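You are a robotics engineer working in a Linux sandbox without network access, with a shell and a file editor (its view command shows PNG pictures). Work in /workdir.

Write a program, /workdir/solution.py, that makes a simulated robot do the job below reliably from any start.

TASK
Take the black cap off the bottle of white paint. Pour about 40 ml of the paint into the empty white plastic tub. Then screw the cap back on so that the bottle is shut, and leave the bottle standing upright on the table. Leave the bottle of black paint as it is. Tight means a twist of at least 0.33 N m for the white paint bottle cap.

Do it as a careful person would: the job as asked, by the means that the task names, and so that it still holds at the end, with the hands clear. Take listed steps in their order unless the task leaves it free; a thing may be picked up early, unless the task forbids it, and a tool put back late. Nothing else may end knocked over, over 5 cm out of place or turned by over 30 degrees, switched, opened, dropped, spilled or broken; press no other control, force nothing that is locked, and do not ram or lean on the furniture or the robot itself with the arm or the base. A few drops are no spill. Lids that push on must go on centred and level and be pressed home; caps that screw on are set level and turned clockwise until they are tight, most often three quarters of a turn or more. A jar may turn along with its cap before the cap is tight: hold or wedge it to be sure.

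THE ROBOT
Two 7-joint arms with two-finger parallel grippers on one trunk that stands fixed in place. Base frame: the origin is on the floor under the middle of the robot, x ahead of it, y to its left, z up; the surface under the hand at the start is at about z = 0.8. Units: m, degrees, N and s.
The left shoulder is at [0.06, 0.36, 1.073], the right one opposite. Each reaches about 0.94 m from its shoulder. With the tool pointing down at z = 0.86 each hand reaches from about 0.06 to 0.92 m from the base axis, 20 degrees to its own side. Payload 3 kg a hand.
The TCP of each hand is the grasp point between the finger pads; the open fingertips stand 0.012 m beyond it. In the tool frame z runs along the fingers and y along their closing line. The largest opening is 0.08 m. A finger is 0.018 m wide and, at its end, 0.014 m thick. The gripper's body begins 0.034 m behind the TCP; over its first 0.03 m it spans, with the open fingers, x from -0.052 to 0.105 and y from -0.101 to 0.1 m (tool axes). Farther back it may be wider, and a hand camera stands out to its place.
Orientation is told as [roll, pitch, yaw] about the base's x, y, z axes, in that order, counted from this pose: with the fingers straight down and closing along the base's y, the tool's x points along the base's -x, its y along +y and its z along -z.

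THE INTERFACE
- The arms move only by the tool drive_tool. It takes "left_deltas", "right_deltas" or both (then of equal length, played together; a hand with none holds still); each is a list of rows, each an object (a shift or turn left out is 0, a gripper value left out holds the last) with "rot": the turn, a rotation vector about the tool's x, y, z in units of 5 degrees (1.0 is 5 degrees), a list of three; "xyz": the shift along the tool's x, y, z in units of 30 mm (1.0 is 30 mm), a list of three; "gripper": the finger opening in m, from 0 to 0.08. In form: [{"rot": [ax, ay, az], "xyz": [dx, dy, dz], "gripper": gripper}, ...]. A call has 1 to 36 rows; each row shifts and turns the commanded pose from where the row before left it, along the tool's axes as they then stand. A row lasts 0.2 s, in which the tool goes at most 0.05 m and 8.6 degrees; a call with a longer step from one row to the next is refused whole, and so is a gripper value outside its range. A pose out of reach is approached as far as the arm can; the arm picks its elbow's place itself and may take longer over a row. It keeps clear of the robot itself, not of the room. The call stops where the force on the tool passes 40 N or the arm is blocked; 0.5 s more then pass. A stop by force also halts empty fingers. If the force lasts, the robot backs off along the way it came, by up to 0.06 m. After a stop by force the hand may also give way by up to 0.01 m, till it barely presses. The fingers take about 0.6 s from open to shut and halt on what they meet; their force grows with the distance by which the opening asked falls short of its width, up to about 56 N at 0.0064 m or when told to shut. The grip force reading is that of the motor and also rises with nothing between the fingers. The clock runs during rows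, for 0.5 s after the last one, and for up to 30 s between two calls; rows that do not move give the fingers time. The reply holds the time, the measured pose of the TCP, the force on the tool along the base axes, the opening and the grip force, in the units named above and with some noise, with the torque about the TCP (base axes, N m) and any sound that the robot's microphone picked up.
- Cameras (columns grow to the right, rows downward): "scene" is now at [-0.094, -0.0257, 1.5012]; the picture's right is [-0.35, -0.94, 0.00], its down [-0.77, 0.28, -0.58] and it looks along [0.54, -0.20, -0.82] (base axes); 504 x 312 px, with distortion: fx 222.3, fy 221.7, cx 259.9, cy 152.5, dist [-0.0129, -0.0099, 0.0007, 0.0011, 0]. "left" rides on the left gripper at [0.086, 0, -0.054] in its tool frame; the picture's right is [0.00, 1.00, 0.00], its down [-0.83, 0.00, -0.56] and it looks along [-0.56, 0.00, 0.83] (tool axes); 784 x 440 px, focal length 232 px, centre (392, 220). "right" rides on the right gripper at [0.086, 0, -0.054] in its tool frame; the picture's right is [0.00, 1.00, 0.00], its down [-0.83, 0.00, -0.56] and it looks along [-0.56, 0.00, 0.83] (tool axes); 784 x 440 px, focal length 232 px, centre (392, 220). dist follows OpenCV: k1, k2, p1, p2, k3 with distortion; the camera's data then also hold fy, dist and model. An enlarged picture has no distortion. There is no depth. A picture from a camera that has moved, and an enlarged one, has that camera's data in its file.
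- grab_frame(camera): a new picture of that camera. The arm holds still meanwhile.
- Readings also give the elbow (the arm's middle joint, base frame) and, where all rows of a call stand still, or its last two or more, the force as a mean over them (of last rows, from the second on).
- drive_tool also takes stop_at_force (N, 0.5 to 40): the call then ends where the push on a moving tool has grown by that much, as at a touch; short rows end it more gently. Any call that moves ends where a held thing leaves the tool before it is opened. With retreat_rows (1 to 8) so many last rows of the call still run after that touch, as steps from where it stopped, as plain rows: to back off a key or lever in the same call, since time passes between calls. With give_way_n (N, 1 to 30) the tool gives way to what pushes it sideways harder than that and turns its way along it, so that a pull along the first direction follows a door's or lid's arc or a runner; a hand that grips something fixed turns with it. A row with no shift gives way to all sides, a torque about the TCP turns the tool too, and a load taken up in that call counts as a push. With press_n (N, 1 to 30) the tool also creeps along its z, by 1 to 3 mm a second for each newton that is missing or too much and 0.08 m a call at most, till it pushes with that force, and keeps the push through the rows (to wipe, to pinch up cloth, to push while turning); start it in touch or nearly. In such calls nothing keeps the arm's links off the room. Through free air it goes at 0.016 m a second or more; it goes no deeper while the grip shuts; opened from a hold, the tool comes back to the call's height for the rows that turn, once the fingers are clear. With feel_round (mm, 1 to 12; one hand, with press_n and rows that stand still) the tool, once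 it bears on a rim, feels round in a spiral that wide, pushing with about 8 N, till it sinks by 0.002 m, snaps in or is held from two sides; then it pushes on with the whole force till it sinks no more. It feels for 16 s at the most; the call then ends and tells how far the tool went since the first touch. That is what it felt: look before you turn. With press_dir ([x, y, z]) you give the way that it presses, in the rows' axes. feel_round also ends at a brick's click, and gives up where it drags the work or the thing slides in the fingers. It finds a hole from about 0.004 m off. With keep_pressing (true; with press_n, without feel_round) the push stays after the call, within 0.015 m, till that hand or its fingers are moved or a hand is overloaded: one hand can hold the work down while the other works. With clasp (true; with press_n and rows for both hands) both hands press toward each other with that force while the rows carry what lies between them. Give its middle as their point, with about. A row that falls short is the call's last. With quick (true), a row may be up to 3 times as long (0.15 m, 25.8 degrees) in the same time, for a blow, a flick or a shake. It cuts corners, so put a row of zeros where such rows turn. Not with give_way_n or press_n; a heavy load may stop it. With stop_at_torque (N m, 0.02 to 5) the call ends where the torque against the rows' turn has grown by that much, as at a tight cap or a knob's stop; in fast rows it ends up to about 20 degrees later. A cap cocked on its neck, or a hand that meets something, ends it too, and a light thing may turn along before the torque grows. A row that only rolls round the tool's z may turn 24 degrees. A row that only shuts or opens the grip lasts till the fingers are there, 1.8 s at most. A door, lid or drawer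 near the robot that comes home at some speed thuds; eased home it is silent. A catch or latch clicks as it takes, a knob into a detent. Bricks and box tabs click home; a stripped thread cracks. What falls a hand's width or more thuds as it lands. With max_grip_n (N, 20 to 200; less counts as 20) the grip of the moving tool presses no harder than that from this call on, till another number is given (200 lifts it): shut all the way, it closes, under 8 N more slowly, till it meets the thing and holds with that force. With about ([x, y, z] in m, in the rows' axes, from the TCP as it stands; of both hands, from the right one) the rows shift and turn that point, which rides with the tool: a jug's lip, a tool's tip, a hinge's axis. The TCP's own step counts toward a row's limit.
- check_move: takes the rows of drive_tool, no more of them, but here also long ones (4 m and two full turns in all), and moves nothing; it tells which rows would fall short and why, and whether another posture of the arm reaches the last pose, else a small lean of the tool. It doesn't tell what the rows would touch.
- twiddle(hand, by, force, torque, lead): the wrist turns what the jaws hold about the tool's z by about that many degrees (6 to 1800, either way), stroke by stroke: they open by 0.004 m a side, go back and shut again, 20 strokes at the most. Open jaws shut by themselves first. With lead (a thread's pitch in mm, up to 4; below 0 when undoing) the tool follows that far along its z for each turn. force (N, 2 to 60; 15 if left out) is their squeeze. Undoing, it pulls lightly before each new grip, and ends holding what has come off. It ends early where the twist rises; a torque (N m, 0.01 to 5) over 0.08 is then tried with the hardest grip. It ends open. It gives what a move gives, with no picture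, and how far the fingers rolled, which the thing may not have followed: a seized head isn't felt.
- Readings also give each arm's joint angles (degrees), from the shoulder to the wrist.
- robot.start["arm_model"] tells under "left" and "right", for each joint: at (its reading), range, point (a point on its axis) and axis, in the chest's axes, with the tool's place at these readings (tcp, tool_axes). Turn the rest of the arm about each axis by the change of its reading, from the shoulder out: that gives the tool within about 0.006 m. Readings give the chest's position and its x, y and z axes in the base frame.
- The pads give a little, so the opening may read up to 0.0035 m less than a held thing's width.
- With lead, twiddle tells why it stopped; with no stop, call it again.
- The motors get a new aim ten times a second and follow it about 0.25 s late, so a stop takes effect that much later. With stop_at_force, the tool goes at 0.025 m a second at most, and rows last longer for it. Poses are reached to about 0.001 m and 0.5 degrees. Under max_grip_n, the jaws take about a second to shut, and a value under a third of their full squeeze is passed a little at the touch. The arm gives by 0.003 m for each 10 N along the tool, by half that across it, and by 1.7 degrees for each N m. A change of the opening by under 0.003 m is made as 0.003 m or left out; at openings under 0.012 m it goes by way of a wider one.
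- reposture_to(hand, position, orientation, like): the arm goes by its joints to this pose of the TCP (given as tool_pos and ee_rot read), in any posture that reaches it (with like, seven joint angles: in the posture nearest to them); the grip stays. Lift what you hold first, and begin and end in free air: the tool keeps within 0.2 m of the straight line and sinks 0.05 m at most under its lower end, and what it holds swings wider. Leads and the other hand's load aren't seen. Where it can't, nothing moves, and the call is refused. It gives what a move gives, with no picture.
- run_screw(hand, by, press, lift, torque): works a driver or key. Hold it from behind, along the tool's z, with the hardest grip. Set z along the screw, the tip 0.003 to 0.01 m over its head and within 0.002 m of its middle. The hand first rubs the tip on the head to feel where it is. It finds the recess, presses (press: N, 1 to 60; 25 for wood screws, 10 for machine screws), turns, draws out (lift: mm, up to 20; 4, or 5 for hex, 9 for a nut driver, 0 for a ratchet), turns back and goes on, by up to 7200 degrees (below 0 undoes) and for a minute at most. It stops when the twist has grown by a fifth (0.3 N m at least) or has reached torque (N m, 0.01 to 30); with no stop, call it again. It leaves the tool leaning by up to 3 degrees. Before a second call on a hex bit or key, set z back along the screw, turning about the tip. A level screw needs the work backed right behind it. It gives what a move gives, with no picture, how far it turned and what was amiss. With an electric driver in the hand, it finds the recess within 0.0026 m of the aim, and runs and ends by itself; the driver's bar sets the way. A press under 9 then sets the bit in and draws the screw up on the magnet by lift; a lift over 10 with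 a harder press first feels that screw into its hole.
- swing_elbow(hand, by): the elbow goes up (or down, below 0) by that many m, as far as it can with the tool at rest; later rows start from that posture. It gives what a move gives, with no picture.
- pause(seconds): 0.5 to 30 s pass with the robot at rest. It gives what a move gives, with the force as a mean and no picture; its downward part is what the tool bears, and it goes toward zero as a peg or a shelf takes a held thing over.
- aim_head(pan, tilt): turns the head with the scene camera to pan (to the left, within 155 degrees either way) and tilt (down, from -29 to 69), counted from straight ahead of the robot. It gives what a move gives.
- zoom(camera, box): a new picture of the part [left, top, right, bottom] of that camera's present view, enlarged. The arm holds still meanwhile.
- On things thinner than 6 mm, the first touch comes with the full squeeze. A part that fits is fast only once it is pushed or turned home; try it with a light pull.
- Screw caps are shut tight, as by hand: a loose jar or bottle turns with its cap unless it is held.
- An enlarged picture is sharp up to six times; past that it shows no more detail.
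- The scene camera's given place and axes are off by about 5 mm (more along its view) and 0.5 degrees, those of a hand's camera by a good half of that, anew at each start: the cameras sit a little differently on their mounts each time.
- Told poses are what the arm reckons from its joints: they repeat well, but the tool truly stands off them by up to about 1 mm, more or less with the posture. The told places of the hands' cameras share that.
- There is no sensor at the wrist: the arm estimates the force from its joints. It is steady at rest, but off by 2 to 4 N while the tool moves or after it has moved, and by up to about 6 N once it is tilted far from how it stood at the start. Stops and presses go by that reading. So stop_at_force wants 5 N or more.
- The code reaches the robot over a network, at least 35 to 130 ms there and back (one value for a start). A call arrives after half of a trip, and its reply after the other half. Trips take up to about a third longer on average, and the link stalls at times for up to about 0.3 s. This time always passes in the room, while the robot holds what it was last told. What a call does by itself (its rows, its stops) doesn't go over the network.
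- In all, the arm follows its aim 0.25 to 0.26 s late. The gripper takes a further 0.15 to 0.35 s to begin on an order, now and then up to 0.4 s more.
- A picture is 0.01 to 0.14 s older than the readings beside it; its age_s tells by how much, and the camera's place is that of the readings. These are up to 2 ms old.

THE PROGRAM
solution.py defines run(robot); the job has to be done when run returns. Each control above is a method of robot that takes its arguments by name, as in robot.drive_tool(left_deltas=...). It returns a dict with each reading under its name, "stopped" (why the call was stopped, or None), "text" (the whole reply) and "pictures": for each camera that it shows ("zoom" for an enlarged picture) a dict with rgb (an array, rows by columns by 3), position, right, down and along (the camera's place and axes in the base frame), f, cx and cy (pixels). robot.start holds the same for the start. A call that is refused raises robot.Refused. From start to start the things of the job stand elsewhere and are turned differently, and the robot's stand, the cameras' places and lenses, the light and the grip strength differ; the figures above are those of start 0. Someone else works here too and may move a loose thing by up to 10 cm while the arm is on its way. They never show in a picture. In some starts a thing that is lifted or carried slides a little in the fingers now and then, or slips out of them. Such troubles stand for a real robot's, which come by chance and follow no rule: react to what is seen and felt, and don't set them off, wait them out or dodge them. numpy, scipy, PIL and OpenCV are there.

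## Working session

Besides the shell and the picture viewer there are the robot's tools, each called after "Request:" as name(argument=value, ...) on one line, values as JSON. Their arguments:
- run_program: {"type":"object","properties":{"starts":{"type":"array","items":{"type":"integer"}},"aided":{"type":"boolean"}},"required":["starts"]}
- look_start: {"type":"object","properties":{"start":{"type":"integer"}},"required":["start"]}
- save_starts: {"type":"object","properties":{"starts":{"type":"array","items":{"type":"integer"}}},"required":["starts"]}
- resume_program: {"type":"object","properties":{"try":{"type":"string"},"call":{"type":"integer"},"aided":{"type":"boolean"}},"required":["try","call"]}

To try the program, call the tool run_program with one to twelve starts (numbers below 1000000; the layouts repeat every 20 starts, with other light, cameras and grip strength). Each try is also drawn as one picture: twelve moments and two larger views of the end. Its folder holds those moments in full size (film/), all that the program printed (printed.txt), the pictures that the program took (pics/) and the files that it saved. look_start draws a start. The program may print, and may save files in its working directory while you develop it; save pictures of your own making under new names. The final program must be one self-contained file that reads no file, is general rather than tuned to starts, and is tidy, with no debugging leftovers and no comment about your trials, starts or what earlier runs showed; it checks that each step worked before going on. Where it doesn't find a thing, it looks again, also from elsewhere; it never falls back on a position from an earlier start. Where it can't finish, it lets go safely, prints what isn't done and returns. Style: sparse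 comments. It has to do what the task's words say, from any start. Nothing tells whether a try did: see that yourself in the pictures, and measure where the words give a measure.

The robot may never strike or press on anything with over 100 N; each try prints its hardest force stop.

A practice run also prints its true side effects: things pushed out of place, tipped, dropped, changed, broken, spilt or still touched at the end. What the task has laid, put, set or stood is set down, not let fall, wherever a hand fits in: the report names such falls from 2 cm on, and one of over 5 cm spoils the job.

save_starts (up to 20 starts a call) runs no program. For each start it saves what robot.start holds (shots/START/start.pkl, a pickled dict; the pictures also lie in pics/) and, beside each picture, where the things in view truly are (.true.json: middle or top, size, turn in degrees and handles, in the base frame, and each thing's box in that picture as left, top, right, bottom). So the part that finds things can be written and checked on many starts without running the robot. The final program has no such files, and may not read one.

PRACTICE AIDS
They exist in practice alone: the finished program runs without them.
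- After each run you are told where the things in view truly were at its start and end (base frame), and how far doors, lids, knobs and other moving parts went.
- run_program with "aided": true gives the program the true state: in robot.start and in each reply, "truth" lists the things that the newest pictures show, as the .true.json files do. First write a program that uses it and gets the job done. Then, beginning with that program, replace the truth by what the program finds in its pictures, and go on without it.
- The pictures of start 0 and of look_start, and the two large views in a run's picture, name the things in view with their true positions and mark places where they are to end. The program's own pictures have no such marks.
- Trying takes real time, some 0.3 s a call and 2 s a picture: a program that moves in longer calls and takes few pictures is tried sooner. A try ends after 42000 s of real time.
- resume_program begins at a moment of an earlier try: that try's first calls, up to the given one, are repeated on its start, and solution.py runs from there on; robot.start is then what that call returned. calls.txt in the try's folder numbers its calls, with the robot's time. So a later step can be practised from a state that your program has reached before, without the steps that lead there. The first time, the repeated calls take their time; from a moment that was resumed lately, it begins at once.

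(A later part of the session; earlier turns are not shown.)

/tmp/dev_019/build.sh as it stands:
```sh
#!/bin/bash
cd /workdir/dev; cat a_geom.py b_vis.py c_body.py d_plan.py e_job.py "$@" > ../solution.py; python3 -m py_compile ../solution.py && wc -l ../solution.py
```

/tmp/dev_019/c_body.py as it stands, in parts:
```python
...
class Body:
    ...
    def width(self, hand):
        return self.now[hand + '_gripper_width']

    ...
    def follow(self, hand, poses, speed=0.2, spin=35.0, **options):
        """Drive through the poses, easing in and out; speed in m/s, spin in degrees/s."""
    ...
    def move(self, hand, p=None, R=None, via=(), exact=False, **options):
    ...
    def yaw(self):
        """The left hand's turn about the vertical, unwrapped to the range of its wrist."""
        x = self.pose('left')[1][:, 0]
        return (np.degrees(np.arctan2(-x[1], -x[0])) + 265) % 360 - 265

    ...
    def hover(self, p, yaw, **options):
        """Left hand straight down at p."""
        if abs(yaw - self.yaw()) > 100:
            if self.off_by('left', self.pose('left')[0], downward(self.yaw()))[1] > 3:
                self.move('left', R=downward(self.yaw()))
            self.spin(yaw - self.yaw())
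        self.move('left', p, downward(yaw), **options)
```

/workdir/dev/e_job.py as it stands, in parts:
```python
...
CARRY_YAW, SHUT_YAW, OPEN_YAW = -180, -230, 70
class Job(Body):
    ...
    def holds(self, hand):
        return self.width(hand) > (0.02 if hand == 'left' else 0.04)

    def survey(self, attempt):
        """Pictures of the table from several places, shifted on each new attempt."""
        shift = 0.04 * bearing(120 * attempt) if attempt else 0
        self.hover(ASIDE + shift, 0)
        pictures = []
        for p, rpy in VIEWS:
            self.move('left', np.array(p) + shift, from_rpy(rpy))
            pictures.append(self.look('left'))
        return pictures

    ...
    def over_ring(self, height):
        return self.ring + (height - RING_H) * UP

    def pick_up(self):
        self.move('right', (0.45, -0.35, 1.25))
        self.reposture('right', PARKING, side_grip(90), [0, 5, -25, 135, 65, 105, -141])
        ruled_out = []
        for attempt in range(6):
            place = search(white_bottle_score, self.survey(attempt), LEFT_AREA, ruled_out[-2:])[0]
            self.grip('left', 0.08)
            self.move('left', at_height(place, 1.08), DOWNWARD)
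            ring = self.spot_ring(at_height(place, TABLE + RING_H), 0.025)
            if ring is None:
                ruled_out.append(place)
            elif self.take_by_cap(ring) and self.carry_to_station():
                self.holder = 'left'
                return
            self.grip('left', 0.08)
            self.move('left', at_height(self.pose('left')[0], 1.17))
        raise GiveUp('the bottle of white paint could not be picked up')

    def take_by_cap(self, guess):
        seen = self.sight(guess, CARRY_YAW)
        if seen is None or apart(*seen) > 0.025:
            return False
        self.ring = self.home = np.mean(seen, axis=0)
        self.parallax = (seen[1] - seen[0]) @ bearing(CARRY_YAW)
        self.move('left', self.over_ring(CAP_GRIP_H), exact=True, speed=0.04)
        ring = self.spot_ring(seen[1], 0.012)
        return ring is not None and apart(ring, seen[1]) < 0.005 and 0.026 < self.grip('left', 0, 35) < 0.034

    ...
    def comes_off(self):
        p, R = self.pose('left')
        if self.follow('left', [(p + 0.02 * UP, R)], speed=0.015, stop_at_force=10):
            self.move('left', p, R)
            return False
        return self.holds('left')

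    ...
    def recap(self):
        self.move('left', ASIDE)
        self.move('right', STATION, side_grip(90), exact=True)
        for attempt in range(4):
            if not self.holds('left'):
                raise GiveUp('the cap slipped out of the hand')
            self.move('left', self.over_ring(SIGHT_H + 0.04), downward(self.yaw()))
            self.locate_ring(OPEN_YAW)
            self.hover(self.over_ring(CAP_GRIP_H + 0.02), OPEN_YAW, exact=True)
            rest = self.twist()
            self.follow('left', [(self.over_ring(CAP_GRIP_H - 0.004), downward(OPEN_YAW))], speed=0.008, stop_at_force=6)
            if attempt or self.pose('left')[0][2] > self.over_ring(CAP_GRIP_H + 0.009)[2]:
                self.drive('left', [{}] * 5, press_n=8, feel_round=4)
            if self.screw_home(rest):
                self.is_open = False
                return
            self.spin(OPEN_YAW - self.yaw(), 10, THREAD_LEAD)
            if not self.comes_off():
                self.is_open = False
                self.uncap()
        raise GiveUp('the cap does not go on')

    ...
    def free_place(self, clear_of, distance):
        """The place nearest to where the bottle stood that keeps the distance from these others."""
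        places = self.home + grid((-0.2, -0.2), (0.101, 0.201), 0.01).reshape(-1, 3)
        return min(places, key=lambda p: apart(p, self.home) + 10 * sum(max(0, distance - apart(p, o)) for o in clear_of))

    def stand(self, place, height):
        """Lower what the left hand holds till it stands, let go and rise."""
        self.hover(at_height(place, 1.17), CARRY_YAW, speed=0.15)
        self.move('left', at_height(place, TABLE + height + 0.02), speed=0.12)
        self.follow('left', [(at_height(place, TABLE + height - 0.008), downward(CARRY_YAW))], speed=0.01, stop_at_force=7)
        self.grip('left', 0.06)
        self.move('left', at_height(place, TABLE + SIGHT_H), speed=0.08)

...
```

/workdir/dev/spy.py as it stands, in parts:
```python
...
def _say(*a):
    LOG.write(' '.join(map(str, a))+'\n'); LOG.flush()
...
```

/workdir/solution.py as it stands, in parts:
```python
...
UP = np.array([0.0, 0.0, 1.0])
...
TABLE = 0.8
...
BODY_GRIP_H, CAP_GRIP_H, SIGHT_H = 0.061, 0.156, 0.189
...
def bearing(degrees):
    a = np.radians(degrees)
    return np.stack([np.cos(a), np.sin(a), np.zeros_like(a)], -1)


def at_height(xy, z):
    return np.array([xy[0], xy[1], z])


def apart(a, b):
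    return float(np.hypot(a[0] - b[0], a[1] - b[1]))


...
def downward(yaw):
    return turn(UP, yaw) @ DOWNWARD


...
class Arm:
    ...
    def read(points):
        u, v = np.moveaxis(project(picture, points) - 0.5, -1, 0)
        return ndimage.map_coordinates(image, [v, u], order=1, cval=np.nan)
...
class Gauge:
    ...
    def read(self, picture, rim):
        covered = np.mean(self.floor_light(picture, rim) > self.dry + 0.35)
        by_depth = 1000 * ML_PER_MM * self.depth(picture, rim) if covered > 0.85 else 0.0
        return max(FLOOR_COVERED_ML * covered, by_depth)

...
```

```bash
cd /workdir; python3 - <<'E'
p='dev/e_job.py'; s=open(p).read()
def rep(a,b):
    global s
    assert s.count(a)==1,(s.count(a),a); s=s.replace(a,b)
rep("""        return self.width(hand) > (0.02 if hand == 'left' else 0.04)
""","""        return self.width(hand) > (0.02 if hand == 'left' else 0.04) and self.now[hand + '_grasp_force'] > 3
""")
rep("for attempt in range(6):\n            place = search(white","for attempt in range(9):\n            place = search(white")
rep("shift = 0.04 * bearing(120 * attempt) if attempt else 0","shift = 0.04 * bearing(120 * attempt) if attempt else 0")
rep("""        self.move('left', self.over_ring(CAP_GRIP_H), exact=True, speed=0.04)
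        ring =""","""        if self.feel_down(self.over_ring(CAP_GRIP_H), speed=0.025, force=15):
            return False
        self.move('left', self.over_ring(CAP_GRIP_H), downward(CARRY_YAW), exact=True)
        ring =""")
rep("""        if self.follow('left', [(p + 0.02 * UP, R)], speed=0.015, stop_at_force=10):
""","""        if self.follow('left', [(p + 0.02 * UP, R)], speed=0.015, stop_at_force=10) and self.holds('left'):
""")
rep("""            self.follow('left', [(self.over_ring(CAP_GRIP_H - 0.004), downward(OPEN_YAW))], speed=0.008, stop_at_force=6)
""","""            self.feel_down(self.over_ring(CAP_GRIP_H - 0.004), speed=0.008, force=6)
""")
rep("""        self.follow('left', [(at_height(place, TABLE + height - 0.008), downward(CARRY_YAW))], speed=0.01, stop_at_force=7)
""","""        self.feel_down(at_height(place, TABLE + height - 0.008), speed=0.01, force=7)
""")
rep("""        return min(places, key=lambda p: apart(p, self.home) + 10 * sum(max(0, distance - apart(p, o)) for o in clear_of))
""","""        crowding = [sum(max(0, distance - apart(place, other)) for other in clear_of) for place in places]
        return places[np.argmin(np.linalg.norm(places - self.home, axis=1) + 10 * np.array(crowding))]
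""")
open(p,'w').write(s)
p='dev/c_body.py'; s=open(p).read()
rep("""        self.move('left', p, downward(yaw), **options)
""","""        self.move('left', p, downward(yaw), **options)

    def feel_down(self, p, speed, force):
        \"\"\"Lower the left hand toward p; true if it meets something on the way.\"\"\"
        return self.follow('left', [(p, downward(self.yaw()))], speed=speed, stop_at_force=force)
""")
open(p,'w').write(s)
E
cat > dev/x4.py <<'E'


_state0 = _state
def _state(b):
    return _state0(b) + ' gf %s %s' % (b.now['left_grasp_force'], b.now['right_grasp_force'])
_holds = Job.holds
def _holds2(self, hand):
    r = _holds(self, hand); _say('   holds', hand, r, self.width(hand), self.now[hand + '_grasp_force']); return r
Job.holds = _holds2
_search = search
_once = set()
def search(score, pictures, area, ruled_out=()):
    place, s = _search(score, pictures, area, ruled_out)
    if len(pictures) > 1 and score not in _once and score is not black_bottle_score:
        _once.add(score); place = place + np.array([-0.04, 0.06, 0]); _say('INJECT offset', score.__name__)
    return place, s
_view = Job.view_tub
def _view2(self, place):
    picture, rim, c = _view(self, place)
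    if self.poured > 14 and 'mid' not in _once:
        _once.add('mid'); _say('INJECT tub gone at', self.poured); c = 0
    return picture, rim, c
Job.view_tub = _view2
_run = run
def run(robot):
    robot.start.setdefault('pictures', {})['left'] = robot.grab_frame(camera='left')['pictures']['left']
    _run(robot)
E
dev/build.sh; awk 'length>120{print FILENAME": "FNR": "length}' solution.py; diff solution.py dev/solution_029.py; dev/build.sh spy.py x4.py
```

```text
802 ../solution.py
397,400d396
<     def feel_down(self, p, speed, force):
<         """Lower the left hand toward p; true if it meets something on the way."""
<         return self.follow('left', [(p, downward(self.yaw()))], speed=speed, stop_at_force=force)
< 
489c485
<         return self.width(hand) > (0.02 if hand == 'left' else 0.04) and self.now[hand + '_grasp_force'] > 3
---
>         return self.width(hand) > (0.02 if hand == 'left' else 0.04)
533c529
<         for attempt in range(9):
---
>         for attempt in range(6):
553,555c549
<         if self.feel_down(self.over_ring(CAP_GRIP_H), speed=0.025, force=15):
<             return False
<         self.move('left', self.over_ring(CAP_GRIP_H), downward(CARRY_YAW), exact=True)
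---
>         self.move('left', self.over_ring(CAP_GRIP_H), exact=True, speed=0.04)
580c574
<         if self.follow('left', [(p + 0.02 * UP, R)], speed=0.015, stop_at_force=10) and self.holds('left'):
---
>         if self.follow('left', [(p + 0.02 * UP, R)], speed=0.015, stop_at_force=10):
687c681
<             self.feel_down(self.over_ring(CAP_GRIP_H - 0.004), speed=0.008, force=6)
---
>             self.follow('left', [(self.over_ring(CAP_GRIP_H - 0.004), downward(OPEN_YAW))], speed=0.008, stop_at_force=6)
730,731c724
<         crowding = [sum(max(0, distance - apart(place, other)) for other in clear_of) for place in places]
<         return places[np.argmin(np.linalg.norm(places - self.home, axis=1) + 10 * np.array(crowding))]
---
>         return min(places, key=lambda p: apart(p, self.home) + 10 * sum(max(0, distance - apart(p, o)) for o in clear_of))
737c730
<         self.feel_down(at_height(place, TABLE + height - 0.008), speed=0.01, force=7)
---
>         self.follow('left', [(at_height(place, TABLE + height - 0.008), downward(CARRY_YAW))], speed=0.01, stop_at_force=7)
894 ../solution.py
```

Request:
resume_program(try="029_start215", call=1, aided=true)

```text
start 215: the program ran to its end; ended at 606 s after 471 calls; force stops 0; side effects: none; picture: runs/031_start215/film.png
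truly, at the start (base frame, m): white paint bottle middle [0.635, 0.183, 0.878], turned 89.0 degrees; used mixing tub middle [0.614, -0.163, 0.854], turned 12.0 degrees; black paint bottle middle [0.619, -0.339, 0.878], turned -81.0 degrees; white paint bottle cap middle [0.635, 0.183, 0.951], turned 89.0 degrees; black paint bottle cap middle [0.619, -0.339, 0.951], turned -81.0 degrees; empty paper cup middle [0.69, 0.4, 0.839], turned -90.0 degrees
truly, at the end (base frame, m): white paint bottle middle [0.64, 0.19, 0.878], turned 76.0 degrees; used mixing tub middle [0.614, -0.163, 0.854], turned 12.0 degrees; black paint bottle middle [0.619, -0.339, 0.878], turned -81.0 degrees; white paint bottle cap middle [0.64, 0.19, 0.952], turned 111.0 degrees; black paint bottle cap middle [0.619, -0.339, 0.951], turned -81.0 degrees; foam brush middle [0.725, 0.124, 0.809], turned -130.0 degrees; foam brush head middle [0.785, 0.194, 0.811]; upturned paper cup middle [0.822, 0.064, 0.839], turned 87.0 degrees; empty paper cup middle [0.69, 0.4, 0.839], turned -90.0 degrees; empty paper cup middle [0.705, 0.5, 0.839], turned -20.0 degrees
The bottle slipped out of the hand.
The bottle slipped out of the hand.
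The bottle slipped out of the hand.
Poured about 40 ml.
```

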